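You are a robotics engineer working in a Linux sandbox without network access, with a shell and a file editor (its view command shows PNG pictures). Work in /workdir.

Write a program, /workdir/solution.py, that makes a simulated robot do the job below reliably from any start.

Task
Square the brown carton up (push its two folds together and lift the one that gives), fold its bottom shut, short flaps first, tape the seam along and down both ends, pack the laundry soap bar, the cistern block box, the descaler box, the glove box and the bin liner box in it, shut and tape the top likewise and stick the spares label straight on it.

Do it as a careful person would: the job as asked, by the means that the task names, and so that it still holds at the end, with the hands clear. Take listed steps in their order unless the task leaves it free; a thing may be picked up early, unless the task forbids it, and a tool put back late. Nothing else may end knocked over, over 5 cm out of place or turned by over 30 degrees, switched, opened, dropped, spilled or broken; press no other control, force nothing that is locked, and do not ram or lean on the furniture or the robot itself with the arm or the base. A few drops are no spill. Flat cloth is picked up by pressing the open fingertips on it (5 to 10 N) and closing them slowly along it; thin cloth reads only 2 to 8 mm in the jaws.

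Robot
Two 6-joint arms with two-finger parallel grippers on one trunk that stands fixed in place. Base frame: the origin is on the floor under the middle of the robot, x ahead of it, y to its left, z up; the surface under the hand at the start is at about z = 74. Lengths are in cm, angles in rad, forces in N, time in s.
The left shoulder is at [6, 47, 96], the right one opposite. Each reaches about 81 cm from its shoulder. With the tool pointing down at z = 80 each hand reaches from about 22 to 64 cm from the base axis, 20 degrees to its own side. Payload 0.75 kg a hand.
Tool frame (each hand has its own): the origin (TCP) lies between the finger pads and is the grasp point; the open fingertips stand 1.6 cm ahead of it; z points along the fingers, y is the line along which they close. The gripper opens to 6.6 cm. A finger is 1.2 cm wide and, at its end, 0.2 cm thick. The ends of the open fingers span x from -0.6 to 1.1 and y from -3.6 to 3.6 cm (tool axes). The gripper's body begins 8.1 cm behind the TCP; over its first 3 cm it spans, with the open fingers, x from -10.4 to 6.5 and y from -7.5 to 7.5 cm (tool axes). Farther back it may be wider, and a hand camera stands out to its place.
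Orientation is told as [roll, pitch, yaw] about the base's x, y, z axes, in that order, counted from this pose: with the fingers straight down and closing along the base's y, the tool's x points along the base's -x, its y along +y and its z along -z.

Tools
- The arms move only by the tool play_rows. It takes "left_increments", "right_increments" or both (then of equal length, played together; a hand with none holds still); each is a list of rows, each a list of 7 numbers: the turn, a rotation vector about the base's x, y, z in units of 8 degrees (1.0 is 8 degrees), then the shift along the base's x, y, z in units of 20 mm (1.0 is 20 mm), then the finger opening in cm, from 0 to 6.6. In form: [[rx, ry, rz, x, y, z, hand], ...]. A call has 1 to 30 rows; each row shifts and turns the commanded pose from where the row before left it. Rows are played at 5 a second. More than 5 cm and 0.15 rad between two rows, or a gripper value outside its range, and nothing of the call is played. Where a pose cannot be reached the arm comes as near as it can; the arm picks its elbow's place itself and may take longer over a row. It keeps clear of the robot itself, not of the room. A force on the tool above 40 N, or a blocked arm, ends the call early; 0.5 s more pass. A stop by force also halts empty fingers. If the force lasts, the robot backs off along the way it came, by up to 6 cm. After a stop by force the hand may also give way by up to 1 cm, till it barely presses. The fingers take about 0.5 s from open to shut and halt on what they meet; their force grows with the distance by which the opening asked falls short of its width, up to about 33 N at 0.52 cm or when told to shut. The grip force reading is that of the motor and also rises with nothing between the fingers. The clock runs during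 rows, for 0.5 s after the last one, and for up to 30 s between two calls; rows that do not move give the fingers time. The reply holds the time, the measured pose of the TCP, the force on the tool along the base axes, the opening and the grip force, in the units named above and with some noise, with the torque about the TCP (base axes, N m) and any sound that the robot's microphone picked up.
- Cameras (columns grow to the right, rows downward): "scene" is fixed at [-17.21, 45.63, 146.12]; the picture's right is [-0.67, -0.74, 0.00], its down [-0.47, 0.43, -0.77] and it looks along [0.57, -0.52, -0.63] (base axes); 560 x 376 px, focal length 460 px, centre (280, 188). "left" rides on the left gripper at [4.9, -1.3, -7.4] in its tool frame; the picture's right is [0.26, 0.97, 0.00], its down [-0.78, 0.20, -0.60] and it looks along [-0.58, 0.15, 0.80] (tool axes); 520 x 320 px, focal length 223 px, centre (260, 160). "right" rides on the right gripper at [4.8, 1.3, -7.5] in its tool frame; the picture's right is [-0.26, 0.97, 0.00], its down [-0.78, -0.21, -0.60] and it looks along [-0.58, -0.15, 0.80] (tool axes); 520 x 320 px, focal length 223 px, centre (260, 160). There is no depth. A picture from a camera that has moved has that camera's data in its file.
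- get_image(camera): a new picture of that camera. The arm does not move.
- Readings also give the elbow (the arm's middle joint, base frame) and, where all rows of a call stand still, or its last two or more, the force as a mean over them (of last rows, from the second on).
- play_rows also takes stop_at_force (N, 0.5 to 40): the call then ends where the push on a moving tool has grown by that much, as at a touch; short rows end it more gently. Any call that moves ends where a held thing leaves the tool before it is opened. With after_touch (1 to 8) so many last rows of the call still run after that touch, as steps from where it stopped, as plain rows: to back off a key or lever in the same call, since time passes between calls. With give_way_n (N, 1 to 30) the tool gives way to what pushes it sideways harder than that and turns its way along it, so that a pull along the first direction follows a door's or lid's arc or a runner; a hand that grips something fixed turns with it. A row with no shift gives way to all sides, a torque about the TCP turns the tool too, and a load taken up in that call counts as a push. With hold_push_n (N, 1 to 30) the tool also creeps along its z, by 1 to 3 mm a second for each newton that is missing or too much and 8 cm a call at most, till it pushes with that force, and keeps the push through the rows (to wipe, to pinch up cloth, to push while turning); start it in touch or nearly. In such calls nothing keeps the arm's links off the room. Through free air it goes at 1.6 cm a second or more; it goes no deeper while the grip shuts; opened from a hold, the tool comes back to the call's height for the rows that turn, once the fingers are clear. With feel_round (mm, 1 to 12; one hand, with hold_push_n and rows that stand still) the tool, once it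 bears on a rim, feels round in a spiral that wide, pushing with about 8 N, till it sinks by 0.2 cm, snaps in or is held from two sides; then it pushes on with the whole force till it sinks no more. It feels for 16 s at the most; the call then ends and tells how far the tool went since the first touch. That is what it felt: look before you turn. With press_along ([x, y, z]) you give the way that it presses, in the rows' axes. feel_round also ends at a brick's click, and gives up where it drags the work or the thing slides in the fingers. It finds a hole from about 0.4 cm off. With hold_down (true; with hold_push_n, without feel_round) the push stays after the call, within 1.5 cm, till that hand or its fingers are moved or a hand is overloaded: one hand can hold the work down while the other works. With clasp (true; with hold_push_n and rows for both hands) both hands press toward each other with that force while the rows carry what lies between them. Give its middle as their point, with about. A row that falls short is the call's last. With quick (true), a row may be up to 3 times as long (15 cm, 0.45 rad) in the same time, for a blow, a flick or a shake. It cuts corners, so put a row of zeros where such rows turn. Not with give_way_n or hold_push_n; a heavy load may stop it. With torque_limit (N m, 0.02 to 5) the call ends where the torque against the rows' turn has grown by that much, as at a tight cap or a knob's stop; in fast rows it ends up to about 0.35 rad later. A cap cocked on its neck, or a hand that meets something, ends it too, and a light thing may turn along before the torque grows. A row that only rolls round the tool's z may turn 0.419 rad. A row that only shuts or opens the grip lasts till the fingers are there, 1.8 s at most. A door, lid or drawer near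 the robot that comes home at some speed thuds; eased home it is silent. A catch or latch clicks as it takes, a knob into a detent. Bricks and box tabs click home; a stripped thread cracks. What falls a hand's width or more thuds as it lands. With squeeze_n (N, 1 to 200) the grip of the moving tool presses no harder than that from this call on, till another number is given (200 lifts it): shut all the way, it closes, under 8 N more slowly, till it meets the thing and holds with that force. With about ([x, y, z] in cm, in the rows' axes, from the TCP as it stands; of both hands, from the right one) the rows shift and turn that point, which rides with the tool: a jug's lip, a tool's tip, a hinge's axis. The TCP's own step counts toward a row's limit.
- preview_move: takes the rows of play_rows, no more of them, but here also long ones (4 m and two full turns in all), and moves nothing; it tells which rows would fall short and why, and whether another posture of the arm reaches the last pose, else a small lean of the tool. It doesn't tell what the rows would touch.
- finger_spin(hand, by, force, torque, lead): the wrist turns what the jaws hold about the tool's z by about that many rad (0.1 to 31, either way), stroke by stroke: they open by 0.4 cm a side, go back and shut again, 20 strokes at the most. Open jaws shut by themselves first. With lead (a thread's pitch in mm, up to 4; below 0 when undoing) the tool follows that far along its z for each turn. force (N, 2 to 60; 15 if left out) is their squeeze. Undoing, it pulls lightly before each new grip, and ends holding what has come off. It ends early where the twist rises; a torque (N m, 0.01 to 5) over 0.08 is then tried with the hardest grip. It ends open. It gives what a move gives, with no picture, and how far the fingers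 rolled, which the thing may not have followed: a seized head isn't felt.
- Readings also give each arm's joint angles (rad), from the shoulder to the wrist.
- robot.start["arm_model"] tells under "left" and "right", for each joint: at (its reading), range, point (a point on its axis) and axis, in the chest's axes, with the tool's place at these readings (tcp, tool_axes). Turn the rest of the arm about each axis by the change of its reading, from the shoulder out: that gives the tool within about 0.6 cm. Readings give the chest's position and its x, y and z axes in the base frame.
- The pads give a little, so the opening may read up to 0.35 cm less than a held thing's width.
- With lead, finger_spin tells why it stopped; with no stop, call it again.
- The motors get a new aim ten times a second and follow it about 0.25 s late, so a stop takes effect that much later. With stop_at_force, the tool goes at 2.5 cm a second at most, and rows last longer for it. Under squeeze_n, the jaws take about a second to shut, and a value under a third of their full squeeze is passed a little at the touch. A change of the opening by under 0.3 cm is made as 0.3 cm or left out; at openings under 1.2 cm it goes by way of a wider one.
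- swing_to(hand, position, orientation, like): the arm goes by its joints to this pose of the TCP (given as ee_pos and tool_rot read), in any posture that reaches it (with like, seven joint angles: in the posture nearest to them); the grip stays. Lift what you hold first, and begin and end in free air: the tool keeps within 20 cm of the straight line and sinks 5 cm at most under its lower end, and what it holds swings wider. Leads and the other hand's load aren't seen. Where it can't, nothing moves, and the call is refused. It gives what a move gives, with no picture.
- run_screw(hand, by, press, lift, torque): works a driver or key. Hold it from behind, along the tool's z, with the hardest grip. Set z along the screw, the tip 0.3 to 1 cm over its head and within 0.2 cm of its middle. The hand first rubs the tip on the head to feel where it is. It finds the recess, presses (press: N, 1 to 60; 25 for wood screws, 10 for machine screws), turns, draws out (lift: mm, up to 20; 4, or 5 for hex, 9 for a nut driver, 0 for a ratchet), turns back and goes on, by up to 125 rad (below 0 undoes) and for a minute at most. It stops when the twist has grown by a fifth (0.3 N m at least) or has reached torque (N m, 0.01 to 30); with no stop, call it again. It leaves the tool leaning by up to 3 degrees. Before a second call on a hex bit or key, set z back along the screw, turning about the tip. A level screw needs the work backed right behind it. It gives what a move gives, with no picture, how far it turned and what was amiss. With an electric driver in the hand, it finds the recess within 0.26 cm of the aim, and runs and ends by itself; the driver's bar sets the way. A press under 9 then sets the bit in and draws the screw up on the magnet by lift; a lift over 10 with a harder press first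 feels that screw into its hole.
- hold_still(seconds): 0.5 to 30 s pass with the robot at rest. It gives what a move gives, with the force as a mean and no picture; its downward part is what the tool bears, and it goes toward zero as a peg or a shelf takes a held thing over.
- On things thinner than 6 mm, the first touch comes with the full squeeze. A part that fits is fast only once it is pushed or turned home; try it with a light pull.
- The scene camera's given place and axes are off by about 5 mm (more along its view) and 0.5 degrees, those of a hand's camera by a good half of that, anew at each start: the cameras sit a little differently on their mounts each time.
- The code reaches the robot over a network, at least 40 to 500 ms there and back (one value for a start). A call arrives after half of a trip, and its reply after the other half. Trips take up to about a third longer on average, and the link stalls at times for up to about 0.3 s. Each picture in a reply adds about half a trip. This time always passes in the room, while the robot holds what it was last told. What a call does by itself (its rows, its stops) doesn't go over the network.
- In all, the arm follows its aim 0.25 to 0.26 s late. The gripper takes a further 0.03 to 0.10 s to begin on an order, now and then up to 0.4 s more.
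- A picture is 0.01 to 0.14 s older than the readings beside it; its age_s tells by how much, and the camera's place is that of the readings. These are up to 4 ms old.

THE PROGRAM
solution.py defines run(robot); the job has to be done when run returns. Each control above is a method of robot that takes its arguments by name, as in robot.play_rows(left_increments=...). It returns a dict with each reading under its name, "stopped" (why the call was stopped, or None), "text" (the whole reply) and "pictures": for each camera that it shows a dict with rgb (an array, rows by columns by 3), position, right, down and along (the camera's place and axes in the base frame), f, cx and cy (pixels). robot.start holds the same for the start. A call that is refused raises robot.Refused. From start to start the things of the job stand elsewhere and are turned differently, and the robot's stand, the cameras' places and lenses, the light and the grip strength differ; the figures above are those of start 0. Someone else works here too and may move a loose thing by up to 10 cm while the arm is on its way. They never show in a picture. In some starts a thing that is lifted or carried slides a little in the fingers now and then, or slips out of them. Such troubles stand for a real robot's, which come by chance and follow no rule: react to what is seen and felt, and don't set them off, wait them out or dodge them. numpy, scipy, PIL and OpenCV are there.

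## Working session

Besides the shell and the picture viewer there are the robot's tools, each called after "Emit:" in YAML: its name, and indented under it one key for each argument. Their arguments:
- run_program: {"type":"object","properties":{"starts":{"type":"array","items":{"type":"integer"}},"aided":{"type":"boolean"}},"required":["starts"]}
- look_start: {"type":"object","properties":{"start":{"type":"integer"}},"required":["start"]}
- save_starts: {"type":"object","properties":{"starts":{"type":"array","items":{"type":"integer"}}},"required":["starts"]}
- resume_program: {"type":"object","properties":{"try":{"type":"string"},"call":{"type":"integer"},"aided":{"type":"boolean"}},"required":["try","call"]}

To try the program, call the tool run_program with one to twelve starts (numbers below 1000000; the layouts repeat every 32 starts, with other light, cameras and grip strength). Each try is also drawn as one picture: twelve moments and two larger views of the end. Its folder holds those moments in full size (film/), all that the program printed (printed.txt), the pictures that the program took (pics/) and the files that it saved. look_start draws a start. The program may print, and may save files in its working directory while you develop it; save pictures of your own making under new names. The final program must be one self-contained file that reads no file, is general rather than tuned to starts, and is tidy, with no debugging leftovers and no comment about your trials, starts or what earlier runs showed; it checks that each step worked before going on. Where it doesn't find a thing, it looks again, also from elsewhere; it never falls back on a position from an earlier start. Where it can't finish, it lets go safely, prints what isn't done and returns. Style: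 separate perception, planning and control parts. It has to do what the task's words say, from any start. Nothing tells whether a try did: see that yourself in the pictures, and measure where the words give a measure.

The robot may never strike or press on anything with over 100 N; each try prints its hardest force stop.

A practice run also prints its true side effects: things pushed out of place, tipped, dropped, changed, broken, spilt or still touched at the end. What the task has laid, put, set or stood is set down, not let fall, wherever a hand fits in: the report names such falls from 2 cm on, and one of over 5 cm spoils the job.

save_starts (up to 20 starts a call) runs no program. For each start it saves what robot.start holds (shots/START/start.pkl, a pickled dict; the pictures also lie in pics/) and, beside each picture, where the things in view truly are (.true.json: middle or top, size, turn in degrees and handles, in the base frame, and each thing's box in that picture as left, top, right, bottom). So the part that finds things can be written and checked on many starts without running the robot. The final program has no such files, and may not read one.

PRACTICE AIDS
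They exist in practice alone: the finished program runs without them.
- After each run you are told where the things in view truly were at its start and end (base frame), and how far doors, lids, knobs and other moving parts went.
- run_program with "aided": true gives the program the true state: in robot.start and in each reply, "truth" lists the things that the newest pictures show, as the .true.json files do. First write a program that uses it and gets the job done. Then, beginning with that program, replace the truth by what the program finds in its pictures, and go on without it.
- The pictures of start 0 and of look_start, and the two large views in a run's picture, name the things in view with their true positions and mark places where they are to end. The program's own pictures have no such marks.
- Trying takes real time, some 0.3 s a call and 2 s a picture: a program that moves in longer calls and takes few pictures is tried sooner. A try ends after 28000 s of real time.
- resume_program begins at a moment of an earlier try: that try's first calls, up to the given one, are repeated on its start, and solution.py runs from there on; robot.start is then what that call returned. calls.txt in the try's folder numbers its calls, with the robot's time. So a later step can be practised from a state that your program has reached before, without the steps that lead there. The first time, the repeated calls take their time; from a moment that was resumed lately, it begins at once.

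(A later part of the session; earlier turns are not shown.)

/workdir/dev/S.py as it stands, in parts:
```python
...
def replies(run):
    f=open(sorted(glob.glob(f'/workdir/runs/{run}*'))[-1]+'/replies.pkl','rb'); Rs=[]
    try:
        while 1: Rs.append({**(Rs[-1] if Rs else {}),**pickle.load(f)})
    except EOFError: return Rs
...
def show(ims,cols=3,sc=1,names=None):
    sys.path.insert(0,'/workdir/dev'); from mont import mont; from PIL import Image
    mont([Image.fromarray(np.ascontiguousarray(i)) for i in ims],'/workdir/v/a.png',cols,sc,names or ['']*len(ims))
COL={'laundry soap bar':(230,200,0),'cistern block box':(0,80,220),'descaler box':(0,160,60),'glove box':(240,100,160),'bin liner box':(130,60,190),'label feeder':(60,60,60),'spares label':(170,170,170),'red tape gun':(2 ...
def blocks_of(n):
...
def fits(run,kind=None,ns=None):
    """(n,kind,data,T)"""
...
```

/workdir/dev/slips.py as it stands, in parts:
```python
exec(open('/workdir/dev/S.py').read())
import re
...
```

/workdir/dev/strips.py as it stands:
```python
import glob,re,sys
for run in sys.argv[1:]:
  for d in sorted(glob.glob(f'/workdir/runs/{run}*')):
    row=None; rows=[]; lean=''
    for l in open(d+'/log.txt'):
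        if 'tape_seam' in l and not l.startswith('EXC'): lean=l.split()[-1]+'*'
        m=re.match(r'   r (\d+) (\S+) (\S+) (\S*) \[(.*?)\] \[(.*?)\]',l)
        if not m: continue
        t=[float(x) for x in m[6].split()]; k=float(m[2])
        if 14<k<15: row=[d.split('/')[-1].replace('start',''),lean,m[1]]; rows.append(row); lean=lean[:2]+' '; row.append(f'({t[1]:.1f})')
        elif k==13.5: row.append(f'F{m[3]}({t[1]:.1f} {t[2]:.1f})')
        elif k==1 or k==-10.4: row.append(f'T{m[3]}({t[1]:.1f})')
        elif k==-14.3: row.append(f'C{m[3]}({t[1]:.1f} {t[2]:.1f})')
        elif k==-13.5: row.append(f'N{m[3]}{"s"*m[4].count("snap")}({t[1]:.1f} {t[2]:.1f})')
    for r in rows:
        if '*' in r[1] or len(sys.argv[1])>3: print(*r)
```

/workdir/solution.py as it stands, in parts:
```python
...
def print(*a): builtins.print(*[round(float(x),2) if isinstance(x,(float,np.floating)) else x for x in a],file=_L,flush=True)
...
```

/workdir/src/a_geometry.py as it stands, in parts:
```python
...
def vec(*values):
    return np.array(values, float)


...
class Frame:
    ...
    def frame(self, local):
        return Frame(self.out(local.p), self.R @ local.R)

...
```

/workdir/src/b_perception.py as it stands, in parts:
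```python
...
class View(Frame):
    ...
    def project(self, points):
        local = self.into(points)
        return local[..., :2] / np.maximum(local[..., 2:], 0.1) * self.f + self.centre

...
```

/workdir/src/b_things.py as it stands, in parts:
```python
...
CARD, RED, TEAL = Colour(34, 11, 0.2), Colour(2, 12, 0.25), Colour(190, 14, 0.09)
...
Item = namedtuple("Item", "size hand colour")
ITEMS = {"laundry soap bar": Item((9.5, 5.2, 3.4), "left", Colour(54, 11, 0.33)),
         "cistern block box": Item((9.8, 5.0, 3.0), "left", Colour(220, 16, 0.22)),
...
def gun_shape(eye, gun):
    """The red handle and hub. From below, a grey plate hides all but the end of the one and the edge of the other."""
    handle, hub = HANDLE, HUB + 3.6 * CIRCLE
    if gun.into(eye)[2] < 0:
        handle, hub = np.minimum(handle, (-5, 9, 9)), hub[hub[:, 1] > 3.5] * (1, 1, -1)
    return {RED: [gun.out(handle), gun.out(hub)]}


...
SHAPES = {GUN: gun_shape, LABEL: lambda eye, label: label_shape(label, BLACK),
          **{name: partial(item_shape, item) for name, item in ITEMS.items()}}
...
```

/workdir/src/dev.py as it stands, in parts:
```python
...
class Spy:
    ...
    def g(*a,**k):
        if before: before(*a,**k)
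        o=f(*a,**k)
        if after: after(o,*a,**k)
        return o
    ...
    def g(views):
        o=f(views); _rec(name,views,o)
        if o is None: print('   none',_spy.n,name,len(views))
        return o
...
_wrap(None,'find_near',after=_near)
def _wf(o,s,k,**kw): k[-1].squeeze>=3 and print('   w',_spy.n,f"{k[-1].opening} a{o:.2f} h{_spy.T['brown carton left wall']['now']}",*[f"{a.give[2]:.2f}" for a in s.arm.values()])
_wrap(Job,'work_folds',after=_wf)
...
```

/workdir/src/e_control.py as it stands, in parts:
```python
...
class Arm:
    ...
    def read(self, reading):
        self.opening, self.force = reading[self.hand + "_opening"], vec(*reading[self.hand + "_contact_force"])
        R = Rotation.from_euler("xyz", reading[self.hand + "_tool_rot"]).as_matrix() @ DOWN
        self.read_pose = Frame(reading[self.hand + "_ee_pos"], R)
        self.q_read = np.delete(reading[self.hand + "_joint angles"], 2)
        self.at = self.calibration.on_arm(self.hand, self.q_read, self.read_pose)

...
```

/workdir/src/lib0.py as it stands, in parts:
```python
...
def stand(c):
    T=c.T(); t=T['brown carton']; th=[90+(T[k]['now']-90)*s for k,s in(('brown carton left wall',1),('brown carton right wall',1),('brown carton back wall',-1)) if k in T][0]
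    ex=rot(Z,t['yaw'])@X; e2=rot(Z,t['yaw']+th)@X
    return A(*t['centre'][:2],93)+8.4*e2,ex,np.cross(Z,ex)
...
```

```bash
cd /workdir; dev/s 145 | cut -c1-200; python3 dev/strips.py 145 | cut -c1-200
```

```text
== 145_start64 246 605.4
52/S1 f 58 flat ca (39.6 -10.8 -76) e(0.3 -0.6 1)
 f 76 flat ca (39.6 -10.8 -76) e(0.3 -0.6 1)
157/S5 ! 229 ['heard: thud', 'stopped in row 27 (right hand): the held thing left the tool']
 Trying again: a move ended early (stopped in row 27 (right hand): the held thing left the tool).
 f 246 tape gu (73.6 -5.0 178) e(2.4 4.1 46)
 246 fetch_gun
 EXC Failure('the right arm finds no way to where it has to go') [('shut_and_tape', 2155), ('tape_seam', 2290), ('take_gun', 2247), ('settle_gun', 2227), ('fetch_gun', 2216), ('move_gun', 2204), ('app
== 145_start65 791 2100.7
52/S1 f 58 flat ca (37.9 -16.3 -90) e(-0.7 -0.3 0)
 g 73 bin lin e(-0.7 -0.1 1) -> e(-0.8 0.0 0)
 g 75 bin lin e(-0.8 0.0 0) -> e(-0.8 -0.0 -0)
 g 82 bin lin e(-0.7 0.0 -1) -> e(-0.8 0.0 -0)
 f 88 flat ca (37.9 -16.3 -90) e(-0.7 -0.3 0)
169/S5 g 210 tape gu e(-0.8 0.1 0) -> e(-0.9 0.1 -0)
 g 212 tape gu e(-0.9 0.1 -0) -> e(-1.0 0.1 -0)
327/S9 Trying again: the left arm cannot follow its path.
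396/S10 g 418 cistern e(-0.5 0.0 -1) -> e(-0.7 0.2 0)
 ! 421 ['stopped in row 9 (left hand): the held thing left the tool']
 Trying again: the left arm is held up on its way.
476/S11 g 498 descale e(-0.6 0.1 -0) -> e(-0.9 0.3 0)
510/S12 g 530 glove b e(-0.7 0.0 -0) -> e(-0.8 0.1 -0)
 g 532 glove b e(-0.8 0.1 -0) -> e(-0.9 0.1 0)
541/S13 g 561 bin lin e(-0.7 -0.1 -0) -> e(-0.8 0.1 -1)
 g 563 bin lin e(-0.8 0.1 -1) -> e(-1.1 0.2 -0)
730/S18 g 742 label e(-0.5 -0.1 -1) -> e(-0.9 -0.4 -4)
 ! refused 746 swing_to it found no way there; nothing moved
 ! refused 746 swing_to it found no way there; nothing moved
 ! refused 746 swing_to it found no way there; nothing moved
 ! refused 746 swing_to it found no way there; nothing moved
785/S20 DONE
== 145_start66 931 2802.4
52/S1 f 58 flat ca (44.4 -11.3 -89) e(0.8 -0.3 1)
 g 61 laundry e(0.8 -0.1 0) -> e(0.7 -0.2 0)
 g 63 laundry e(0.7 -0.2 0) -> e(0.7 -0.1 0)
 g 70 laundry e(0.9 -0.2 0) -> e(0.7 -0.2 0)
 g 73 bin lin e(0.8 -0.1 -0) -> e(0.9 -0.0 0)
 g 75 bin lin e(0.9 -0.0 0) -> e(0.8 -0.0 0)
 g 82 bin lin e(1.0 0.0 0) -> e(1.0 0.0 0)
 f 88 flat ca (44.4 -11.3 -90) e(0.8 -0.3 0)
170/S5 g 211 tape gu e(0.7 0.1 0) -> e(0.8 0.0 -0)
 g 213 tape gu e(0.8 0.0 -0) -> e(0.8 0.0 -0)
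 g 220 tape gu e(0.7 -0.2 -0) -> e(0.9 0.0 0)
 g 222 tape gu e(0.9 0.0 0) -> e(0.9 0.1 0)
322/S9 g 342 laundry e(0.7 -0.0 0) -> e(1.0 0.3 1)
 g 344 laundry e(1.0 0.3 1) -> e(1.1 0.5 1)
387/S11 Trying again: the left arm cannot follow its path.
 Trying again: the left arm cannot follow its path.
 g 480 descale e(0.4 -0.4 0) -> e(0.8 -0.1 -1)
526/S13 f 544 bin lin (60.0 -62.0 16) e(1.0 -0.0 2)
 g 546 bin lin e(1.0 -0.0 2) -> e(0.9 -0.2 -0)
 ! 547 ["stopped in row 2 (right hand): changed by as much as was asked"]
 f 553 bin lin (60.0 -62.0 15) e(1.0 0.0 1)
 g 555 bin lin e(1.0 0.0 1) -> e(0.9 -0.1 -0)
 g 557 bin lin e(0.9 -0.1 -0) -> e(0.9 -0.0 1)
616/S16 f 655 tape gu (45.9 -52.6 17) e(0.8 0.1 0)
 g 658 tape gu e(0.8 0.1 0) -> e(0.9 -0.0 0)
 g 660 tape gu e(0.9 -0.0 0) -> e(1.0 -0.0 0)
 h 722 (([1.4, 0. , 0.2]), -4)
 h 732 (([1.3, 0. , 0.2]), -7)
 h 737 (([ 1.9,  0. , -0.1]), -4)
 h 747 (([ 1.8,  0. , -0. ]), -7)
 h 752 (([ 2.2,  0. , -0.4]), 0)
 h 759 (([1.9, 0. , 0.1]), -22)
 Trying again: the tape gun has slid in the fingers.
 h 768 (([ 2.3,  0. , -0. ]), -11)
 f 787 tape gu (46.5 -52.9 18) e(0.9 0.1 -0)
 g 790 tape gu e(0.9 0.1 -0) -> e(0.9 -0.1 -0)
 g 792 tape gu e(0.9 -0.1 -0) -> e(0.9 -0.1 -0)
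871/S18 f 877 label (52.8 22.9 1) e(0.8 -0.1 1)
 g 881 label e(0.8 -0.1 1) -> e(0.6 -0.4 -0)
 g 883 label e(0.6 -0.4 -0) -> e(0.4 -0.6 -4)
 ! refused 886 swing_to it found no way there; nothing moved
 ! refused 886 swing_to it found no way there; nothing moved
 ! refused 886 swing_to it found no way there; nothing moved
 ! refused 886 swing_to it found no way there; nothing moved
925/S20 f 930 tape gu (46.6 -53.1 18) e(0.8 0.1 -0)
 DONE
== 145_start67 722 1890.9
52/S1 f 58 flat ca (45.6 -12.0 -87) e(-0.5 -0.5 0)
 g 75 glove b e(-0.5 -0.1 0) -> e(-0.8 -0.0 -0)
 f 88 flat ca (45.6 -12.0 -87) e(-0.4 -0.4 0)
652/S18 ! refused 669 swing_to it found no way there; nothing moved
 ! refused 669 swing_to it found no way there; nothing moved
 ! refused 669 swing_to it found no way there; nothing moved
 ! refused 669 swing_to it found no way there; nothing moved
708/S20 DONE
== 145_start68 690 1921.7
52/S1 f 58 flat ca (39.9 -12.6 -106) e(0.1 -0.3 1)
 f 76 flat ca (39.9 -12.5 -106) e(0.1 -0.2 1)
 f 98 flat ca (39.5 -11.8 -94) e(0.2 -0.3 1)
 f 117 flat ca (39.5 -11.9 -93) e(0.2 -0.4 2)
 f 131 flat ca (36.1 -14.5 -95) e(0.3 -0.2 1)
475/S12 none? area 507 12.5
507/S13 g 529 bin lin e(-6.8 -4.4 -1) -> None
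599/S16 h 679 (([ 0.3,  0. , -0.2]), 8)
 ! 681 ['stopped in row 3 (right hand): passed its limit at 40 N']
 ! 682 ['stopped in row 6 (right hand): passed its limit at 40 N']
 Trying again: a move ended early (stopped in row 6 (right hand): passed its limit at 40 N).
 ! 685 ['stopped in row 2 (right hand): passed its limit at 40 N']
 Trying again: the right arm is held up on its way.
 688 lay_gun
 ! 690 ['stopped in row 4 (right hand): passed its limit at 46 N']
 EXC Setback('the right arm is held up on its way') [('let_go', 2396), ('lay_gun', 2272), ('travel', 1802)]
== 145_start69 731 2045.5
52/S1 f 58 flat ca (38.0 -0.1 -94) e(-0.5 -0.1 0)
 ! 66 ['stopped in row 5 (left hand): the held thing left the tool']
 Trying again: a move ended early (stopped in row 5 (left hand): the held thing left the tool).
 f 79 flat ca (38.0 -0.2 -94) e(-0.5 -0.3 0)
 g 95 bin lin e(-0.7 -0.2 0) -> e(-0.7 -0.1 0)
 g 104 bin lin e(-1.1 -0.1 0) -> e(-0.8 -0.1 -0)
 f 110 flat ca (38.0 0.0 -94) e(-0.5 -0.1 0)
189/S5 f 228 tape gu (45.2 -45.2 -3) e(-0.9 -0.1 -1)
 g 230 tape gu e(-0.9 -0.1 -1) -> e(-0.9 -0.1 -1)
 g 232 tape gu e(-0.9 -0.1 -1) -> e(-1.1 -0.0 -1)
 g 239 tape gu e(-0.9 -0.3 0) -> e(-0.8 -0.0 0)
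 g 241 tape gu e(-0.8 -0.0 0) -> e(-0.8 -0.1 -0)
442/S12 g 462 glove b e(-0.8 0.0 -1) -> e(-0.7 0.0 -0)
 g 464 glove b e(-0.7 0.0 -0) -> e(-0.9 0.1 -0)
473/S13 g 493 bin lin e(-0.7 -0.1 -0) -> e(-0.8 -0.1 0)
 g 495 bin lin e(-0.8 -0.1 0) -> e(-1.0 -0.2 0)
554/S16 f 593 tape gu (47.1 -47.4 24) e(-0.8 0.0 -0)
 g 596 tape gu e(-0.8 0.0 -0) -> e(-0.8 -0.1 -0)
 g 598 tape gu e(-0.8 -0.1 -0) -> e(-0.8 -0.1 -0)
662/S18 ! refused 678 swing_to it found no way there; nothing moved
 ! refused 678 swing_to it found no way there; nothing moved
 ! refused 678 swing_to it found no way there; nothing moved
 ! refused 678 swing_to it found no way there; nothing moved
717/S20 f 722 tape gu (47.6 -47.6 24) e(-0.8 -0.0 -1)
 g 724 tape gu e(-0.8 -0.0 -1) -> e(-0.8 -0.1 -1)
 g 726 tape gu e(-0.8 -0.1 -1) -> e(-1.0 -0.2 -1)
 DONE
== 145_start70 703 2098.0
52/S1 f 58 flat ca (43.8 -11.4 -89) e(0.2 -0.4 1)
 f 88 flat ca (43.9 -11.3 -89) e(0.3 -0.3 1)
642/S18 ! refused 657 swing_to it found no way there; nothing moved
 ! refused 657 swing_to it found no way there; nothing moved
 ! refused 657 swing_to it found no way there; nothing moved
 ! refused 657 swing_to it found no way there; nothing moved
 ! 658 ['left hand out of reach, approached as far as the arm can: row 15 (row 15: joint 6 at its end (1 is at the shoulder); short by 0.3 cm and 0.052 rad)']
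697/S20 DONE
== 145_start71 724 1953.5
52/S1 f 58 flat ca (34.8 -13.1 -101) e(0.1 -0.4 1)
 f 88 flat ca (34.8 -13.1 -101) e(0.1 -0.4 1)
 f 102 flat ca (38.1 -14.6 -101) e(0.1 -0.3 1)
398/S11 g 433 descale e(0.4 0.3 -0) -> e(0.2 0.3 -3)
664/S18 g 676 label e(-0.3 -0.1 1) -> e(-0.8 -0.0 -1)
 ! refused 679 swing_to it found no way there; nothing moved
 ! refused 679 swing_to it found no way there; nothing moved
 ! refused 679 swing_to it found no way there; nothing moved
 ! refused 679 swing_to it found no way there; nothing moved
718/S20 DONE
== 145_start72 742 1917.7
52/S1 f 58 flat ca (31.7 -17.3 -87) e(0.2 -0.5 0)
 f 90 flat ca (31.8 -17.3 -87) e(0.3 -0.4 -0)
 f 105 flat ca (35.0 -20.8 -91) e(0.1 -0.4 1)
682/S18 g 694 label e(0.3 -0.3 -1) -> e(0.3 -0.3 -3)
 ! refused 697 swing_to it found no way there; nothing moved
 ! refused 697 swing_to it found no way there; nothing moved
 ! refused 697 swing_to it found no way there; nothing moved
 ! refused 697 swing_to it found no way there; nothing moved
736/S20 DONE
== 145_start73 808 2034.5
52/S1 f 58 flat ca (34.9 -13.5 -69) e(-0.3 -0.2 1)
 f 76 flat ca (35.0 -13.4 -69) e(-0.2 -0.2 1)
 f 103 flat ca (35.7 -15.9 -90) e(-0.4 -0.3 1)
 f 135 flat ca (35.8 -15.9 -90) e(-0.4 -0.4 1)
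385/S9 g 405 laundry e(-0.3 0.2 -0) -> None
 g 412 laundry e(-0.3 0.2 0) -> None
 g 419 laundry e(-0.3 0.1 1) -> None
 g 426 laundry e(-0.3 0.2 0) -> None
 g 433 laundry e(-0.3 0.2 -1) -> e(-0.4 1.1 -7)
747/S18 ! refused 763 swing_to it found no way there; nothing moved
 ! refused 763 swing_to it found no way there; nothing moved
 ! refused 763 swing_to it found no way there; nothing moved
 ! refused 763 swing_to it found no way there; nothing moved
802/S20 DONE
== 145_start74 741 1875.2
53/S1 f 59 flat ca (39.6 -21.4 -80) e(-0.0 -0.4 1)
 f 89 flat ca (39.7 -21.3 -80) e(-0.0 -0.3 1)
681/S18 g 693 label e(0.4 -0.4 1) -> e(0.9 -0.5 -2)
 ! refused 696 swing_to it found no way there; nothing moved
 ! refused 696 swing_to it found no way there; nothing moved
 ! refused 696 swing_to it found no way there; nothing moved
 ! refused 696 swing_to it found no way there; nothing moved
 h 705 (([-0.7,  0. , -0.7]), 1)
735/S20 DONE
== 145_start75 273 756.0
52/S1 f 58 flat ca (33.6 -11.9 -89) e(0.0 -0.9 1)
 f 76 flat ca (33.6 -11.8 -89) e(0.0 -0.8 1)
154/S5 h 224 (([1.2, 0. , 0.1]), -5)
 h 231 (([1.1, 0. , 0.1]), -5)
 h 237 (([1.5, 0. , 0.1]), -5)
 h 243 (([1.5, 0. , 0.1]), -6)
 h 248 (([ 1.7,  0. , -0.1]), -22)
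 h 255 (([1.6, 0. , 0.1]), -20)
 Trying again: the tape gun has slid in the fingers.
 h 264 (([1.6, 0. , 0.9]), -47)
 ! 266 ["right hand out of reach, approached as far as the arm can: row 20 (row 20: the arm would meet the robot's body; short by 0.8 cm and 0.052 rad)"]
 Trying again: a move ended early (out of reach).
 h 271 (([2.1, 0. , 1.7]), -37)
 ! 273 ["right hand out of reach, approached as far as the arm can: row 23 (row 23: the arm would meet the robot's body; short by 0.5 cm and 0.035 rad)"]
 EXC Setback('a move ended early (out of reach)') [('let_go', 2396), ('lower_gun', 2282), ('follow', 1707)]
145_65 78* 235 (0.4) F4(0.6 0.6) T3(0.3) T6(-0.2) C0(-1.1 -0.8) N3(0.1 -3.9)
145_65 66* 679 (0.9) F2(0.2 1.2) T4(0.3) T4(0.5) C0(0.1 -0.3) N3(0.9 -3.6)
145_66 78* 236 (-0.2) F3(-0.6 0.8) T3(0.4) T5(0.7) C0(0.3 -0.6) N2(1.0 -3.8)
145_66 66* 674 (0.5) F3(0.5 0.9) T3(0.3) T3(0.9)
145_66 66* 806 (0.1) F3(0.4 1.0) T4(-0.1) T3(0.0)
145_67 78* 236 (0.4) F3(-0.0 0.2) T4(0.6) T6(0.8) C0(-0.1 -0.6) N3(0.7 -4.2)
145_67 66* 603 (-0.0) F4(-0.3 0.9) T4(0.6) T6(1.1) C0(1.1 -0.5) N3(1.2 -3.6)
145_68 78* 276 (-0.0) F2(-0.2 0.5) T3(0.8) T4(1.0) C0(0.4 -0.3) N3(-0.9 -4.2)
145_68 66* 657 (0.5) F3(0.9 0.6) T3(0.8) T4(1.1) C0(0.6 -0.3) N0s(0.5 -3.6)
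145_69 78* 255 (0.3) F4(0.5 0.6) T4(0.3) T6(0.6) C0(-0.2 -0.8) N2(1.2 -4.0)
145_69 66* 612 (-0.2) F3(-0.3 1.1) T3(-0.3) T5(0.1) C0(-0.1 -0.5) N3(-0.8 -4.2)
145_70 78* 235 (-0.1) F3(-0.0 0.1) T4(0.0) T6(0.2) C0(-0.3 -0.6) N2(0.2 -4.8)
145_70 66* 591 (0.4) F3(0.5 0.8) T4(0.5) T5(0.9) C0(0.6 -0.4) N3(-0.2 -4.1)
145_71 78* 243 (-0.6) F3(-0.9 0.2) T4(0.5) T6(0.7) C0(0.2 -0.5) N2(0.4 -4.6)
145_71 66* 616 (0.4) F3(0.2 0.8) T3(0.5) T6(0.8) C0(0.7 -0.5) N3(-0.4 -3.7)
145_72 78* 276 (-0.7) F3(-0.3 0.8) T3(-0.3) T6(0.1) C0(0.2 -0.6) N2(0.6 -5.0)
145_72 66* 633 (0.0) F3(0.3 0.6) T3(0.0) T6(0.3) C0(0.2 -0.3) N3(-0.5 -4.1)
145_73 78* 299 (0.2) F3(0.3 0.5) T4(0.0) T6(0.2) C0(-0.3 -1.0) N2(0.8 -4.8)
145_73 66* 682 (0.1) F2(0.1 1.2) T3(-0.7) T2(-0.6)
145_74 78* 262 (-0.6) F4(-0.4 0.6) T3(0.2) T6(0.4) C0(-0.3 -0.5) N3(0.3 -4.3)
145_74 66* 632 (0.4) F3(0.0 1.2) T3(-0.4) T4(-0.3) C0(-0.3 -0.5) N3(-0.3 -3.6)
145_75 78* 221 (-0.2) F3(-0.3 1.5) T-1(-0.0)
```

```bash
cd /workdir; python3 - <<'E'
s=open('dev/s').read()
s=s.replace("        if l.startswith(('  !'","        if 'refused' in l or l.startswith(('   g','   f')) and 'None' not in l and all(abs(float(x))<t for x,t in zip(re.findall(r'e\\((.*?)\\)',l)[-1].split(),(1.3,1.0,5))): continue\n        if l.startswith(('  !'")
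open('dev/s','w').write(s)
E
for s in 66 68 73 75; do python3 dev/strips.py 145_start$s | cut -c1-420; done; grep "   r " runs/145_start75/log.txt | head -8;  sed -n '/ r 657/,$p' runs/145_start68/log.txt | cut -c1-120 | head -12
```

```text
145_66 78* 236 (-0.2) F3(-0.6 0.8) T3(0.4) T5(0.7) C0(0.3 -0.6) N2(1.0 -3.8)
145_66 66* 674 (0.5) F3(0.5 0.9) T3(0.3) T3(0.9)
145_66 66  692 (-0.7) F3(-1.3 1.3) T2(-0.9)
145_66 66  704 (-0.7) F3(-0.9 1.0) T3(-0.6) T2(-0.1)
145_66 66  719 (-0.1) F3(-0.6 1.2) T3(-0.2) T1(2.0)
145_66 66  734 (-0.4) F3(-0.3 1.1) T3(0.8) T-1(1.8)
145_66 66  749 (0.6) F3(0.7 1.3) T-1(3.1)
145_66 66* 806 (0.1) F3(0.4 1.0) T4(-0.1) T3(0.0)
145_66 66  822 (-0.2) F3(-0.4 0.8) T4(0.1) T4(-0.3) C0(0.4 -0.2) N2(-0.2 -3.3)
145_68 78* 276 (-0.0) F2(-0.2 0.5) T3(0.8) T4(1.0) C0(0.4 -0.3) N3(-0.9 -4.2)
145_68 66* 657 (0.5) F3(0.9 0.6) T3(0.8) T4(1.1) C0(0.6 -0.3) N0s(0.5 -3.6)
145_68 66  681 (3.5)
145_73 78* 299 (0.2) F3(0.3 0.5) T4(0.0) T6(0.2) C0(-0.3 -1.0) N2(0.8 -4.8)
145_73 66* 682 (0.1) F2(0.1 1.2) T3(-0.7) T2(-0.6)
145_73 66  699 (-0.3) F3(-0.7 0.8) T3(0.1) T6(-0.4) C0(0.0 -0.7) N3(-0.5 -4.2)
145_75 78* 221 (-0.2) F3(-0.3 1.5) T-1(-0.0)
145_75 78  234 (-0.5) F3(-0.8 1.5) T2(-0.5)
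145_75 78  245 (-0.4) F4(-0.3 0.6) T-1(-2.5)
   r 221 14.5 0  [14.5  0.  -3.8] [14.3 -0.2 -4.1] 0.2
   r 222 13.5 3  [13.8 -0.7  2.2] [13.6 -0.3  1.5] 1.8
   r 226 1 -1 snap [0.9 0.  1.7] [ 0.6 -0.   1.5] 0.3
   r 229 16 -1 snap [16.1  0.   4.4] [15.6 -1.   4.1] 0.1
   r 234 14.5 0  [14.5  0.1 -4.1] [14.2 -0.5 -4.4] 0.2
   r 235 13.5 3  [14.1 -0.7  2.1] [13.9 -0.8  1.5] 1.7
   r 239 1 2  [ 1.1 -0.9  1.7] [ 0.9 -0.5  1.6] 0.3
   r 241 16 -1 snap [16.4  0.1  4.7] [16.1 -0.5  4.5] 0.3
   r 657 14.5 0  [14.3  0.  -4.3] [14.2  0.5 -4.4] 0.3
   r 658 13.5 3  [13.7 -0.7  1.2] [13.8  0.9  0.6] 0.8
   r 662 1 3  [0.9 0.2 1.7] [0.9 0.8 1.5] 0.3
   r 665 -10.4 4  [-11.   -0.2   1.5] [-11.1   1.1   1.4] 0.4
   r 669 -14.3 0  [-14.3   0.   -0.4] [-14.2   0.6  -0.3] 0.0
   r 672 -13.5 0 snap [-12.3   0.4  -1.7] [-13.8   0.5  -3.6] 0.4
   r 677 16 -1 snap [19.7 -0.7  4.8] [18.1  1.3  4.5] 0.3
   h 679 (array([ 0.3,  0. , -0.2]), 8)
  ! 681 ['stopped in row 3 (right hand): the force on the tool passed its limit at 40 N (the readings are from after the
   r 681 14.5 0  [13.7 -0.6 -7.2] [13.2  3.5 -7.5] 0.0
  ! 682 ['stopped in row 6 (right hand): the force on the tool passed its limit at 40 N (the readings are from after the
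Trying again: a move ended early (stopped in row 6 (right hand): the force on the tool passed its limit at 40 N (the rea
```

```bash
cd /workdir; grep -A3 '"far end":' runs/138_start56/solution.py | head -5; python3 - <<'E'
import re,glob
for d in sorted(glob.glob('runs/138_*')):
    L=[re.findall(r'-?\d+\.?\d*',l) for l in open(d+'/log.txt') if l.startswith('   r')]
    L=[[float(x) for x in l] for l in L]
    for i,l in enumerate(L):
        if l[1]==14.5 and i+4<len(L) and L[i+4][1]==-14.3:
            print(d[-2:],'reach',[round(a-b,1) for a,b in zip(l[3:6],(14.5,0,-4))],'far',L[i+1][4:6],'half',L[i+2][3:5],L[i+3][3:5],'corner',[round(a-b,1) for a,b in zip(L[i+4][3:6],(-14.3,0,-.8))],[int(m[2]) for m in L[i+1:i+6]])
E
grep -n "^FRICTION_LAG\|^GRAVITY_SAG\|^STIFFNESS" src/*.py
```

```text
        "far end": [(end, -4, 7), (end, -4, 7, -3, 0, -12, -0.2), (end, -2.5, 7, -3, 1, -12, -0.4),
                    (end, -0.4, 7, -3, 1, -12, -0.5), (end, -0.2, 7, 0, 1, 0, -0.5)],
        "far half": [(end, 2.5, 7, 0, 3), (11, 3, 4, -1, 2), (10.7, top, 3, -1, -8), (6, top, -8, -1, -8), (1, top, -8, -1, -8)],
        "near half": [(-3, top, 8, -1, -9), (-10.4, top, 11, -1, -9)],
--
45 reach [-0.2, -0.2, -1.0] far [-0.5, 0.5] half [0.8, 0.1] [-11.0, 0.0] corner [0.0, 0.1, 1.8] [2, 4, 6, 0, 2]
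45 reach [-0.1, -0.1, -1.2] far [-0.4, 0.8] half [0.8, 0.5] [-10.8, 0.3] corner [0.0, 0.7, 1.9] [2, 4, 6, 0, 2]
46 reach [-0.3, -0.1, -0.7] far [-0.6, 0.4] half [0.7, 0.0] [-10.6, 0.8] corner [0.0, 0.1, 1.3] [3, 4, 6, 0, 2]
46 reach [-0.2, -0.2, -1.2] far [-0.5, 0.6] half [0.7, 0.5] [-10.7, 0.2] corner [0.0, 0.8, 1.6] [3, 4, 6, 0, 2]
47 reach [-0.1, -0.0, -0.9] far [-0.7, 0.3] half [0.8, -0.4] [-10.5, -0.5] corner [0.0, -0.6, 1.7] [3, 4, 6, 0, 2]
47 reach [-0.2, -0.1, -1.2] far [-0.6, 0.1] half [1.1, 0.8] [-10.5, 0.8] corner [0.2, 1.2, 1.8] [2, 4, 6, 0, 2]
48 reach [-0.2, 0.0, -1.0] far [-0.6, 0.2] half [0.8, -0.8] [-10.5, -0.9] corner [-0.1, -0.7, 1.5] [2, 4, 5, 0, 2]
48 reach [-0.3, 0.1, -1.0] far [-0.5, 0.1] half [0.9, -0.6] [-10.1, -0.8] corner [0.2, -0.4, 1.8] [2, 4, 6, 0, 1]
52 reach [-0.1, -0.0, -0.8] far [-0.7, 0.1] half [0.6, 0.3] [-10.6, -0.0] corner [-0.2, 0.3, 1.6] [3, 4, 5, 0, 1]
52 reach [-0.2, -0.1, -1.1] far [-0.5, 0.1] half [0.9, -0.3] [-10.6, -0.5] corner [-0.3, 0.1, 1.9] [2, 3, 6, 0, 0]
52 reach [-0.3, -0.1, -1.3] far [-0.4, 0.4] half [0.7, 1.4] [-10.6, 2.1] corner [0.2, 2.5, 1.8] [2, 4, 6, 0, 2]
55 reach [-0.2, 0.1, -0.8] far [-0.6, 0.1] half [0.6, 0.1] [-10.5, -0.0] corner [-0.1, 0.2, 1.3] [3, 4, 5, 0, 2]
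56 reach [0.0, -0.2, -0.9] far [-0.4, 0.3] half [0.6, 0.5] [-10.8, 0.7] corner [0.1, 0.8, 1.5] [2, 4, 5, 0, 2]
56 reach [-0.2, -0.2, -1.2] far [-0.5, 0.2] half [0.8, 1.2] [-10.7, 2.0] corner [0.1, 2.6, 1.8] [2, 4, 6, 0, 1]
57 reach [-0.1, -0.0, -1.0] far [-0.5, 0.2] half [0.6, 0.5] [-10.9, 1.2] corner [0.0, 1.4, 1.5] [3, 5, 5, 0, 1]
59 reach [-0.2, -0.1, -1.1] far [-0.6, 0.2] half [0.4, -0.1] [-10.9, -0.4] corner [-0.1, -0.3, 1.5] [2, 5, 5, 0, 2]
59 reach [-0.4, -0.2, -1.2] far [-0.4, 0.8] half [0.8, -0.1] [-10.8, -0.6] corner [0.4, -0.0, 1.9] [2, 4, 6, 0, 2]
60 reach [0.0, 0.0, -0.9] far [-0.6, 0.0] half [0.6, 0.4] [-10.8, 0.5] corner [0.0, 0.7, 1.4] [2, 4, 5, 0, 1]
60 reach [-0.5, 0.1, -1.2] far [-0.6, 0.1] half [0.7, 0.7] [-10.7, 1.4] corner [0.1, 1.8, 1.8] [2, 4, 6, 0, 0]
61 reach [-0.1, -0.0, -0.8] far [-0.4, 0.0] half [0.6, -0.8] [-10.7, -1.0] corner [-0.2, -0.7, 1.3] [3, 5, 5, 0, 2]
61 reach [-0.4, -0.2, -1.4] far [-0.2, 0.4] half [1.2, -0.8] [-10.4, -1.0] corner [0.2, -0.6, 2.0] [2, 4, 6, 0, 3]
62 reach [-0.2, -0.1, -0.9] far [-0.5, 0.2] half [0.7, -0.1] [-10.6, -0.5] corner [0.0, -0.3, 1.5] [3, 4, 5, 0, 2]
62 reach [-0.3, -0.2, -1.4] far [-0.5, 0.3] half [1.0, -0.2] [-10.6, -0.6] corner [0.1, -0.1, 2.1] [2, 4, 6, 0, 2]
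src/a_geometry.py:218:FRICTION_LAG = np.radians([0.17, 0.56, 0.45, 0.2, 0.22, 0.18])
src/a_geometry.py:219:GRAVITY_SAG = np.radians([0.0, 0.92, 0.8, 1.0, 1.05, 0.0]) / 50
src/a_geometry.py:220:STIFFNESS = 100 * vec(43, 265, 227, 78, 37, 10.4)
```

```bash
cd /workdir; export OMP_NUM_THREADS=1; grep -n "^def fits" -A14 dev/S.py; grep -n "^def overlay" -A10 dev/S.py; grep -n "^def gun_shape" -A22 src/b_things.py;  python3 - <<'E'
exec(open('/workdir/dev/S.py').read())
R=replies('145_start68')
for n in range(676,686):
    r=R[n]; g=[t for t in r.get('truth') or [] if t['name']=='red tape gun']
    print(n,vec(*r['right_ee_pos']).round(1),vec(*r['right_contact_force']).round(),r['right_opening'],vec(*r['right_joint angles']),g and (g[0]['centre'],g[0]['handles'][0]))
E
```

```text
102:def fits(run,kind=None,ns=None):
103-    """(n,kind,data,T)"""
104-    from PIL import Image
105-    d=rundir(run); P=sorted([x for x in glob.glob(d+'/pics/*.png') if '/000_' not in x],key=lambda x:int(os.path.basename(x).split('_')[0])); f=open(d+'/fits.pkl','rb'); g=[l for l in open(d+'/calls.txt')][-(len(replies(run))-1):]; P=P[-sum('get_image' in l for l in g):]
106-    try:
107-        while 1:
108-            n,k,b=pickle.load(f)
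109-            if (kind and not (k in kind if not isinstance(kind,str) else k.startswith(kind))) or (ns and n not in ns): continue
110-            data,T,W=_U(io.BytesIO(zlib.decompress(b))).load()
111-            for v in data[0]:
112-                assert v.name in P[v.k-1],(v.name,P[v.k-1]); v.rgb=np.array(Image.open(P[v.k-1]).convert('RGB')); v.balance(W[v.name])
113-            yield n,k,data,T
114-    except EOFError: pass
115-def state(run,k):
116-    f=open(rundir(run)+'/states.pkl','rb')
69:def overlay(fit,views=None,col=(0,0,255)):
70-    ims=[]
71-    for v in views or fit.views:
72-        im=v.rgb.copy()
73-        for c,O in fit.shape(v.p,*fit.values).items():
74-            for o in O:
75-                if v.into(o)[:,2].min()>1: cv2.polylines(im,[cv2.convexHull(np.int32(16*v.project(o)))],True,col,1,cv2.LINE_AA,4)
76-        ims.append(im if v.name=='scene' else im[::-1,::-1])
77-    return ims
78-def world_of(n):
79-    d=pickle.load(open('/workdir/dev/lay.pkl','rb'))[n]; w=World(); g=list(d['gun']); g[3]=g[3] if abs(g[3])<25 else 8
141:def gun_shape(eye, gun):
142-    """The red handle and hub. From below, a grey plate hides all but the end of the one and the edge of the other."""
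143-    handle, hub = HANDLE, HUB + 3.6 * CIRCLE
144-    if gun.into(eye)[2] < 0:
145-        handle, hub = np.minimum(handle, (-5, 9, 9)), hub[hub[:, 1] > 3.5] * (1, 1, -1)
146-    return {RED: [gun.out(handle), gun.out(hub)]}
147-
148-
149-def find_gun(views):
150-    """The gun on the table, whichever side is up."""
151-    def fitted(lie, reddest, support):
152-        def lying(x, y, yaw):
153-            return Frame((x, y, TABLE + GUN_HEIGHT), rot(Z, yaw) @ lie)
154-        guesses = [(*lying(*place[:2], yaw).out(-part)[:2], yaw) for yaw in range(0, 360, 8) for part in reddest]
155-        fit = best_fit(lambda eye, *values: gun_shape(eye, lying(*values)), from_above(views, place), guesses, (0.8, 0.8, 4))
156-        return lying(*fit.values) if fit.support > support else None
157-    place = patch(views, RED, GUN_HEIGHT + HUB[2], 7)
158-    return fitted(np.eye(3), [HUB], 0.75) or fitted(rot(Y, -4) @ rot(X, 180), [HUB, HUB + 2 * Y, -5 * X, -8 * X], 0.6)
159-
160-
161-def label_shape(label, ground):
162-    """The teal band at the end of the label to which its x points, and a margin of what the label lies on."""
163-    end, side = LABEL_LENGTH / 2, LABEL_WIDTH / 2
676 [ 46.9  -5.1 106.4] [-8. -4. -5.] 2.27 [ 0.52  0.42  0.    1.44 -1.75 -0.98  1.09] ([50.2, -5.8, 103.7], [46.2, -6.1, 112.3])
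677 [ 56.8  -5.2 106.8] [-13.  -6.  -6.] 2.27 [ 0.43  0.72  0.    0.92 -1.89 -1.05  1.33] ([60.1, -6.2, 104.2], [55.9, -6.3, 112.8])
678 [ 56.8  -5.2 106.8] [-13.  -6.  -6.] 2.27 [ 0.43  0.72  0.    0.92 -1.89 -1.05  1.33] ([60.1, -6.2, 104.3], [55.9, -6.3, 112.8])
679 [ 56.8  -5.2 106.8] [-13.  -6.  -6.] 2.27 [ 0.43  0.72  0.    0.92 -1.89 -1.05  1.33] ([60.1, -6.2, 104.3], [55.9, -6.3, 112.8])
680 [56.3 -3.2 96. ] [ 22.  11. -10.] 2.21 [ 0.47  0.86  0.    1.   -1.77 -1.01  1.35] ([58.9, -4.1, 92.7], [56.6, -4.4, 101.9])
681 [56.  -3.1 94.9] [-5. -2. -3.] 2.21 [ 0.47  0.86  0.    1.03 -1.75 -0.99  1.34] ([58.6, -4.0, 91.6], [56.5, -4.2, 100.8])
682 [56.  -3.  94.9] [-10.  -5.  -4.] 2.21 [ 0.47  0.86  0.    1.04 -1.73 -0.98  1.31] ([58.6, -3.9, 91.6], [56.4, -4.3, 100.8])
683 [55.5 -2.  96.5] [ 4.  1. -9.] 2.18 [ 0.49  0.86  0.    1.   -1.73 -1.    1.34] ([58.2, -2.7, 93.2], [55.8, -3.4, 102.4])
684 [ 57.4  -2.5 102.1] [ 32.  17. -15.] 2.18 [ 0.47  0.85  0.    0.81 -1.9  -1.04  1.64] ([59.8, -3.5, 98.9], [57.7, -3.8, 108.1])
685 [ 57.4  -2.7 101.6] [-10.  -5.  -4.] 2.18 [ 0.47  0.85  0.    0.81 -1.91 -1.04  1.65] ([59.7, -3.7, 98.3], [57.7, -3.9, 107.6])
```

```bash
cd /workdir; export OMP_NUM_THREADS=1; ls runs/145_start68/film | tail -4; python3 - <<'E'
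exec(open('/workdir/dev/S.py').read())
from PIL import Image
R=replies('145_start68')
for n in range(669,691):
    r=R[n]; T={t['name']:t for t in r.get('truth') or []}
    print(n,vec(*r['right_ee_pos']).round(1),vec(*r['left_ee_pos']).round(1),vec(*r['left_contact_force']).round(),r.get('heard'),[(k[13:],T[k]['centre']) for k in ('brown carton left wall','brown carton right wall') if k in T])
ims=[]
for n,k,(V,o,tool,held),T in fits('145_start68','held',[679]):
    for v in V:
        im=v.rgb.copy()
        for O in gun_shape(v.p,tool.frame(o))[RED]: cv2.polylines(im,[cv2.convexHull(np.int32(16*v.project(O)))],True,(0,255,0),1,cv2.LINE_AA,4)
        ims.append(im)
f=sorted(glob.glob('runs/145_start68/film/*.png'))[-2:]
ims+=[np.array(Image.open(x).convert('RGB').resize((560,376))) for x in f]
show(ims,2,0.9)
E
```

```text
08_1544s.png
09_1748s.png
10_1803s.png
11_1922s.png
669 [10.7 -6.4 94.7] [34.8  0.4 86.4] [ 1.  0. 10.] rip, rip [('left wall', [28.4, -6.1, 79.5]), ('right wall', [52.8, -6.9, 79.5])]
670 [10.7 -6.4 94.7] [34.8  0.4 86.4] [ 1.  0. 10.] rip, rip [('left wall', [28.4, -6.1, 79.5]), ('right wall', [52.8, -6.9, 79.5])]
671 [10.7 -6.4 94.7] [34.8  0.4 86.4] [ 1.  0. 10.] rip, rip [('left wall', [28.4, -6.1, 79.5]), ('right wall', [52.8, -6.9, 79.5])]
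672 [10.9 -5.6 90.9] [34.8  0.4 86.4] [-1. -0.  9.] snap, rip, rip, rip [('left wall', [28.4, -6.1, 79.5]), ('right wall', [52.8, -6.9, 79.5])]
673 [ 17.6  -6.1 102.6] [34.8  0.4 86.4] [-2.  0. 10.] snap, rip, rip, rip [('left wall', [28.4, -6.1, 79.5]), ('right wall', [52.8, -6.9, 79.5])]
674 [ 26.9  -5.3 105.7] [34.8  0.4 86.4] [-2.  1. 10.] snap, rip, rip, rip [('left wall', [28.4, -6.1, 79.5]), ('right wall', [52.8, -6.9, 79.5])]
675 [ 37.1  -5.  106. ] [34.8  0.4 86.4] [-2. -0. 10.] snap [('left wall', [28.4, -6.1, 79.5]), ('right wall', [52.8, -6.9, 79.5])]
676 [ 46.9  -5.1 106.4] [34.8  0.4 86.4] [-2. -0. 11.] snap [('left wall', [28.4, -6.1, 79.5]), ('right wall', [52.8, -6.9, 79.5])]
677 [ 56.8  -5.2 106.8] [34.8  0.4 86.4] [-1.  0. 11.] snap [('left wall', [28.4, -6.1, 79.5]), ('right wall', [52.8, -6.9, 79.5])]
678 [ 56.8  -5.2 106.8] [34.8  0.4 86.4] [-1.  0. 11.] snap [('left wall', [28.4, -6.1, 79.5]), ('right wall', [52.8, -6.9, 79.5])]
679 [ 56.8  -5.2 106.8] [34.8  0.4 86.4] [-1.  0. 11.] snap [('left wall', [28.4, -6.1, 79.5]), ('right wall', [52.8, -6.9, 79.5])]
680 [56.3 -3.2 96. ] [34.8  0.4 86.4] [-1. -0. 10.] snap [('left wall', [28.4, -6.1, 79.5]), ('right wall', [52.8, -6.9, 79.5])]
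681 [56.  -3.1 94.9] [34.8  0.4 86.5] [-2.  1.  2.] snap [('left wall', [28.4, -6.1, 79.5]), ('right wall', [52.8, -6.9, 79.5])]
682 [56.  -3.  94.9] [34.8  0.4 86.5] [-2.  1.  2.] snap [('left wall', [28.4, -6.1, 79.5]), ('right wall', [52.8, -6.9, 79.5])]
683 [55.5 -2.  96.5] [34.8  0.4 86.5] [-1.  1.  2.] snap [('left wall', [28.4, -6.1, 79.5]), ('right wall', [52.8, -6.9, 79.5])]
684 [ 57.4  -2.5 102.1] [34.8  0.4 86.5] [-2. -0.  2.] snap [('left wall', [28.4, -6.1, 79.5]), ('right wall', [52.8, -6.9, 79.5])]
685 [ 57.4  -2.7 101.6] [34.8  0.4 86.5] [-2.  0.  0.] snap [('left wall', [28.4, -6.1, 79.5]), ('right wall', [52.8, -6.9, 79.5])]
686 [ 57.3  -2.7 101.6] [34.9 -0.1 87.2] [-6.  1. 14.] snap [('left wall', [28.5, -6.2, 79.5]), ('right wall', [52.9, -6.9, 79.5])]
687 [ 57.3  -2.7 101.6] [34.8  3.  92.6] [  6.  -5. -10.] snap [('left wall', [27.3, -3.2, 87.4]), ('right wall', [50.2, -3.2, 79.1])]
688 [ 57.6  -2.6 103. ] [34.8  3.  92.6] [  5.  -5. -10.] snap [('left wall', [27.3, -3.1, 87.4]), ('right wall', [50.2, -3.2, 79.1])]
689 [ 57.6  -2.7 114.7] [34.8  3.  92.6] [  6.  -6. -10.] snap [('left wall', [27.3, -3.1, 87.4]), ('right wall', [50.2, -3.2, 79.1])]
690 [ 58.6  -3.  109.6] [34.7  3.  92.5] [-2.  1. -1.] snap [('left wall', [27.2, -3.1, 87.3]), ('right wall', [50.1, -3.2, 79.1])]
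```

View /workdir/v/a.png

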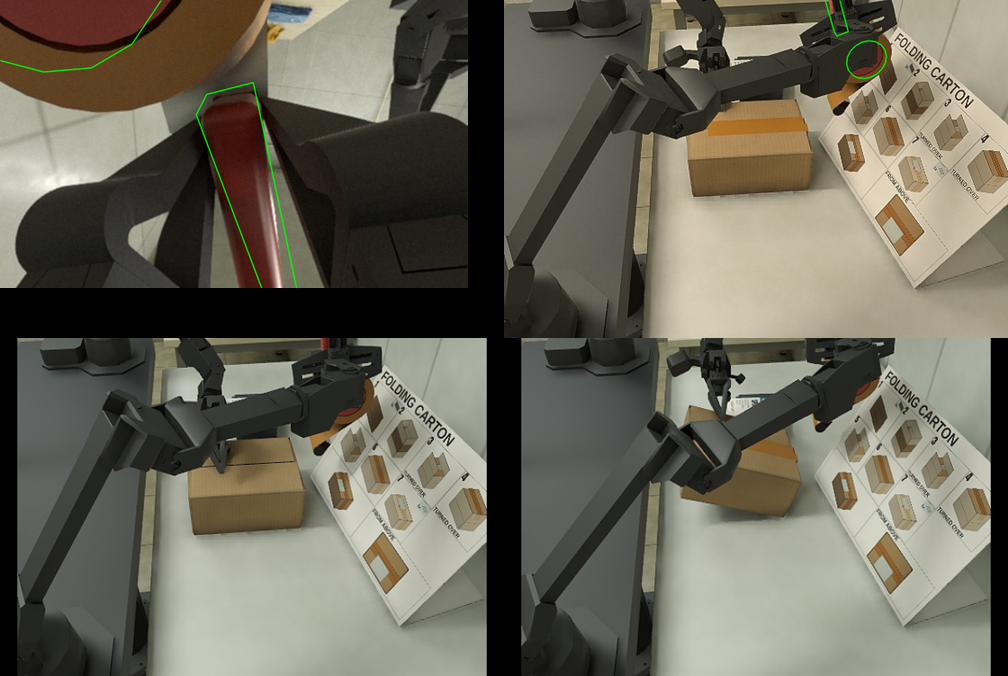

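```bash
cd /workdir; export OMP_NUM_THREADS=1; sed -n '/^327 STEP/,/^396/p' runs/145_start65/log.txt | cut -c1-130; sed -n '/^387 STEP/,/STEP 12/p' runs/145_start66/log.txt | cut -c1-130; python3 - <<'E'
exec(open('/workdir/dev/S.py').read())
for run,ns in (('145_start65',range(345,356)),('145_start66',range(405,416))):
    R=replies(run)
    for n in ns: r=R[n]; print(n,vec(*r['left_ee_pos']).round(1),r['left_opening'],np.delete(r['left_joint angles'],2))
ims=[]
for n,k,(V,o,frame),T in fits('145_start73','near laundry',[405,433]):
    for v in V:
        im=v.rgb.copy()
        for c,Os in SHAPES['laundry soap bar'](v.p,o or frame).items():
            for O in Os: cv2.polylines(im,[cv2.convexHull(np.int32(16*v.project(O)))],True,(255,0,0),1,cv2.LINE_AA,4)
        ims.append(im[::-1,::-1])
show(ims,2,1)
E
grep -n "^def track" -A22 src/a_geometry.py; grep -n "^def entries" -A14 src/a_geometry.py;  grep -n "^def find_near" -A12 src/b_things.py
```

```text
327 STEP 9
327 pack laundry
   c 339 5 (32.9 -6.6 -4) sh3 [0 0 0 3] e[-0.6  0.4 -0.1] y-3.0 bb90 fb90 lb90 rb90 lw88
Trying again: the left arm cannot follow its path.
   c 362 5 (32.9 -6.6 -4) sh3 [0 0 0 3] e[-0.6  0.4 -0.1] y-3.0 bb90 fb90 lb90 rb90 lw88
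362 pack laundry
   c 374 5 (32.7 -6.6 -4) sh3 [0 0 0 3] e[-0.8  0.4 -0.1] y-3.0 bb90 fb90 lb90 rb90 lw88
   in lau[ 5.4 -4.8  2.4]0t1
396 STEP 10
387 STEP 11
387 pack descale
   c 399 5 (32.4 -6.6 -3) sh3 [0 0 1 5] e[ 0.5  0.2 -0.1] y-3.0 bb90 fb90 lb90 rb90 lw88
Trying again: the left arm cannot follow its path.
   c 422 5 (32.4 -6.6 -3) sh3 [0 0 1 5] e[ 0.5  0.2 -0.1] y-3.0 bb90 fb90 lb90 rb90 lw88
422 pack descale
   c 434 5 (32.4 -6.6 -3) sh3 [0 0 1 5] e[ 0.5  0.2 -0.1] y-3.0 bb90 fb90 lb90 rb90 lw88
Trying again: the left arm cannot follow its path.
   c 457 5 (32.4 -6.6 -3) sh3 [0 0 1 5] e[ 0.5  0.2 -0.1] y-3.0 bb90 fb90 lb90 rb90 lw88
457 pack descale
   c 469 5 (32.5 -6.6 -3) sh3 [0 0 1 5] e[ 0.6  0.2 -0.1] y-3.0 bb90 fb90 lb90 rb90 lw88
   g 480 descale e(0.4 -0.4 0) -> e(0.8 -0.1 -1)
   in lau[ 5.9 -5.3  2.4]-2t1 cis[-5.6 -5.5  2.2]0 des[5.7 1.  2.6]0t1
495 STEP 12
345 [29.9 44.2 90.2] 6.58 [-0.16 -0.09  2.29  0.36  1.19 -0.68]
346 [26.1 34.9 84.2] 6.58 [ 0.95 -0.04  2.56 -0.72  0.79  2.17]
347 [26.1 34.9 84.2] 6.58 [ 0.95 -0.04  2.56 -0.72  0.79  2.17]
348 [26.  34.8 84. ] 6.58 [ 0.96 -0.04  2.56 -0.72  0.79  2.18]
349 [24.8 33.6 91.8] 6.58 [ 1.03 -0.28  2.45 -0.55  1.1   1.98]
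350 [24.8 33.6 91.8] 6.58 [ 1.03 -0.28  2.45 -0.55  1.1   1.98]
351 [24.8 33.6 91.8] 6.58 [ 1.03 -0.28  2.45 -0.55  1.1   1.98]
352 [ 30.2  45.9 104.4] 6.58 [ 0.04 -0.4   2.02  0.01  1.5   0.02]
353 [ 30.2  45.9 104.4] 6.58 [ 0.04 -0.4   2.02  0.01  1.5   0.02]
354 [ 30.2  45.9 104.4] 6.58 [ 0.04 -0.4   2.02  0.01  1.5   0.02]
355 [ 30.2  45.9 104.4] 6.58 [ 0.04 -0.4   2.02  0.01  1.5   0.02]
405 [34.  29.5 90.9] 6.59 [ 0.34  0.16  1.96  0.38  1.26 -0.56]
406 [26.7 24.  84.2] 6.59 [ 1.19  0.11  2.4  -0.92  0.74  2.09]
407 [26.7 24.  84.2] 6.59 [ 1.19  0.11  2.4  -0.92  0.74  2.09]
408 [26.7 24.  84.2] 6.59 [ 1.19  0.11  2.4  -0.92  0.74  2.09]
409 [25.  23.7 91.6] 6.59 [ 1.25 -0.1   2.32 -0.7   0.97  1.83]
410 [25.  23.7 91.6] 6.59 [ 1.25 -0.1   2.32 -0.69  0.98  1.83]
411 [25.  23.7 91.6] 6.59 [ 1.25 -0.1   2.32 -0.69  0.98  1.83]
412 [ 29.3  45.9 104.4] 6.59 [ 0.03 -0.39  2.02  0.02  1.55  0.04]
413 [ 29.3  45.9 104.4] 6.59 [ 0.03 -0.39  2.02  0.02  1.55  0.04]
414 [ 29.3  45.9 104.4] 6.59 [ 0.03 -0.39  2.02  0.02  1.55  0.04]
415 [ 29.3  45.9 104.4] 6.59 [ 0.03 -0.39  2.02  0.02  1.55  0.04]
275:def track(hand, path, q):
276-    """Joint angles along a path that begins near q; None if the arm cannot follow it."""
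277-    joints = []
278-    for pose in path:
279-        near = [n for n in postures(hand, pose) if np.abs(n - q).max() < 0.7]
280-        if not near:
281-            return None
282-        q = near[0]
283-        joints.append(q)
284-    return joints
285-
286-
287-def loose_track(hand, points, q):
288-    """Joint angles that take the TCP through some points. The tool turns where the wrist would else come straight or to an end."""
289-    joints = []
290-    for p in points:
291-        near = [n for n in postures(hand, Pose(p, forward(hand, q)[1], 0))
292-                if np.abs(n - q).max() < 0.3 and abs(n[4]) > min(0.25, abs(q[4]))]
293-        stiff = gauss_newton(lambda arm: forward(hand, np.r_[arm, q[3:]])[0] - p, q[:3])
294-        q = near[0] if near else np.r_[np.clip(stiff, q[:3] - 0.15, q[:3] + 0.15), q[3:]]
295-        joints.append(q)
296-    return joints
297-
299:def entries(hand, path):
300-    """The postures at the path's first pose from which all of it can be followed."""
301-    return [q for q in postures(hand, path[0]) if track(hand, path, q)]
302-
303-
304-def ease(hand, path):
305-    """How far (rad) the best way of following a path stays from the joints' ends and from a straight wrist."""
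306-    runs = [np.array(run) for q in postures(hand, path[0]) if (run := track(hand, path, q))]
307-    return max((min((run - JOINT_LOW).min(), (JOINT_HIGH - run).min(), np.abs(run[:, 4]).min()) for run in runs),
308-               default=-1.0)
187:def find_near(shape, frame, views):
188-    """Where exactly a thing lies, if it still lies about at a frame."""
189-    fit = best_fit(lambda eye, *values: shape(eye, frame.moved(*values)), views, [(0, 0, 0)], (0.8, 0.8, 4))
190-    found = frame.moved(*fit.values)
191-    return found if fit.support > 0.5 and alike(frame, found, 1.3, 7) else None
192-
193-
194-def slid(held, swivel, x=0.0, z=0.0, roll=0.0):
195-    """A frame in the tool's frame after it has moved between the pads. To roll, it has to prise them apart."""
196-    R = rot(Z, roll) @ rot(Y, swivel)
197-    return Frame(vec(x, 0, z) + Z - R @ Z, R).frame(held)
198-
199-
```

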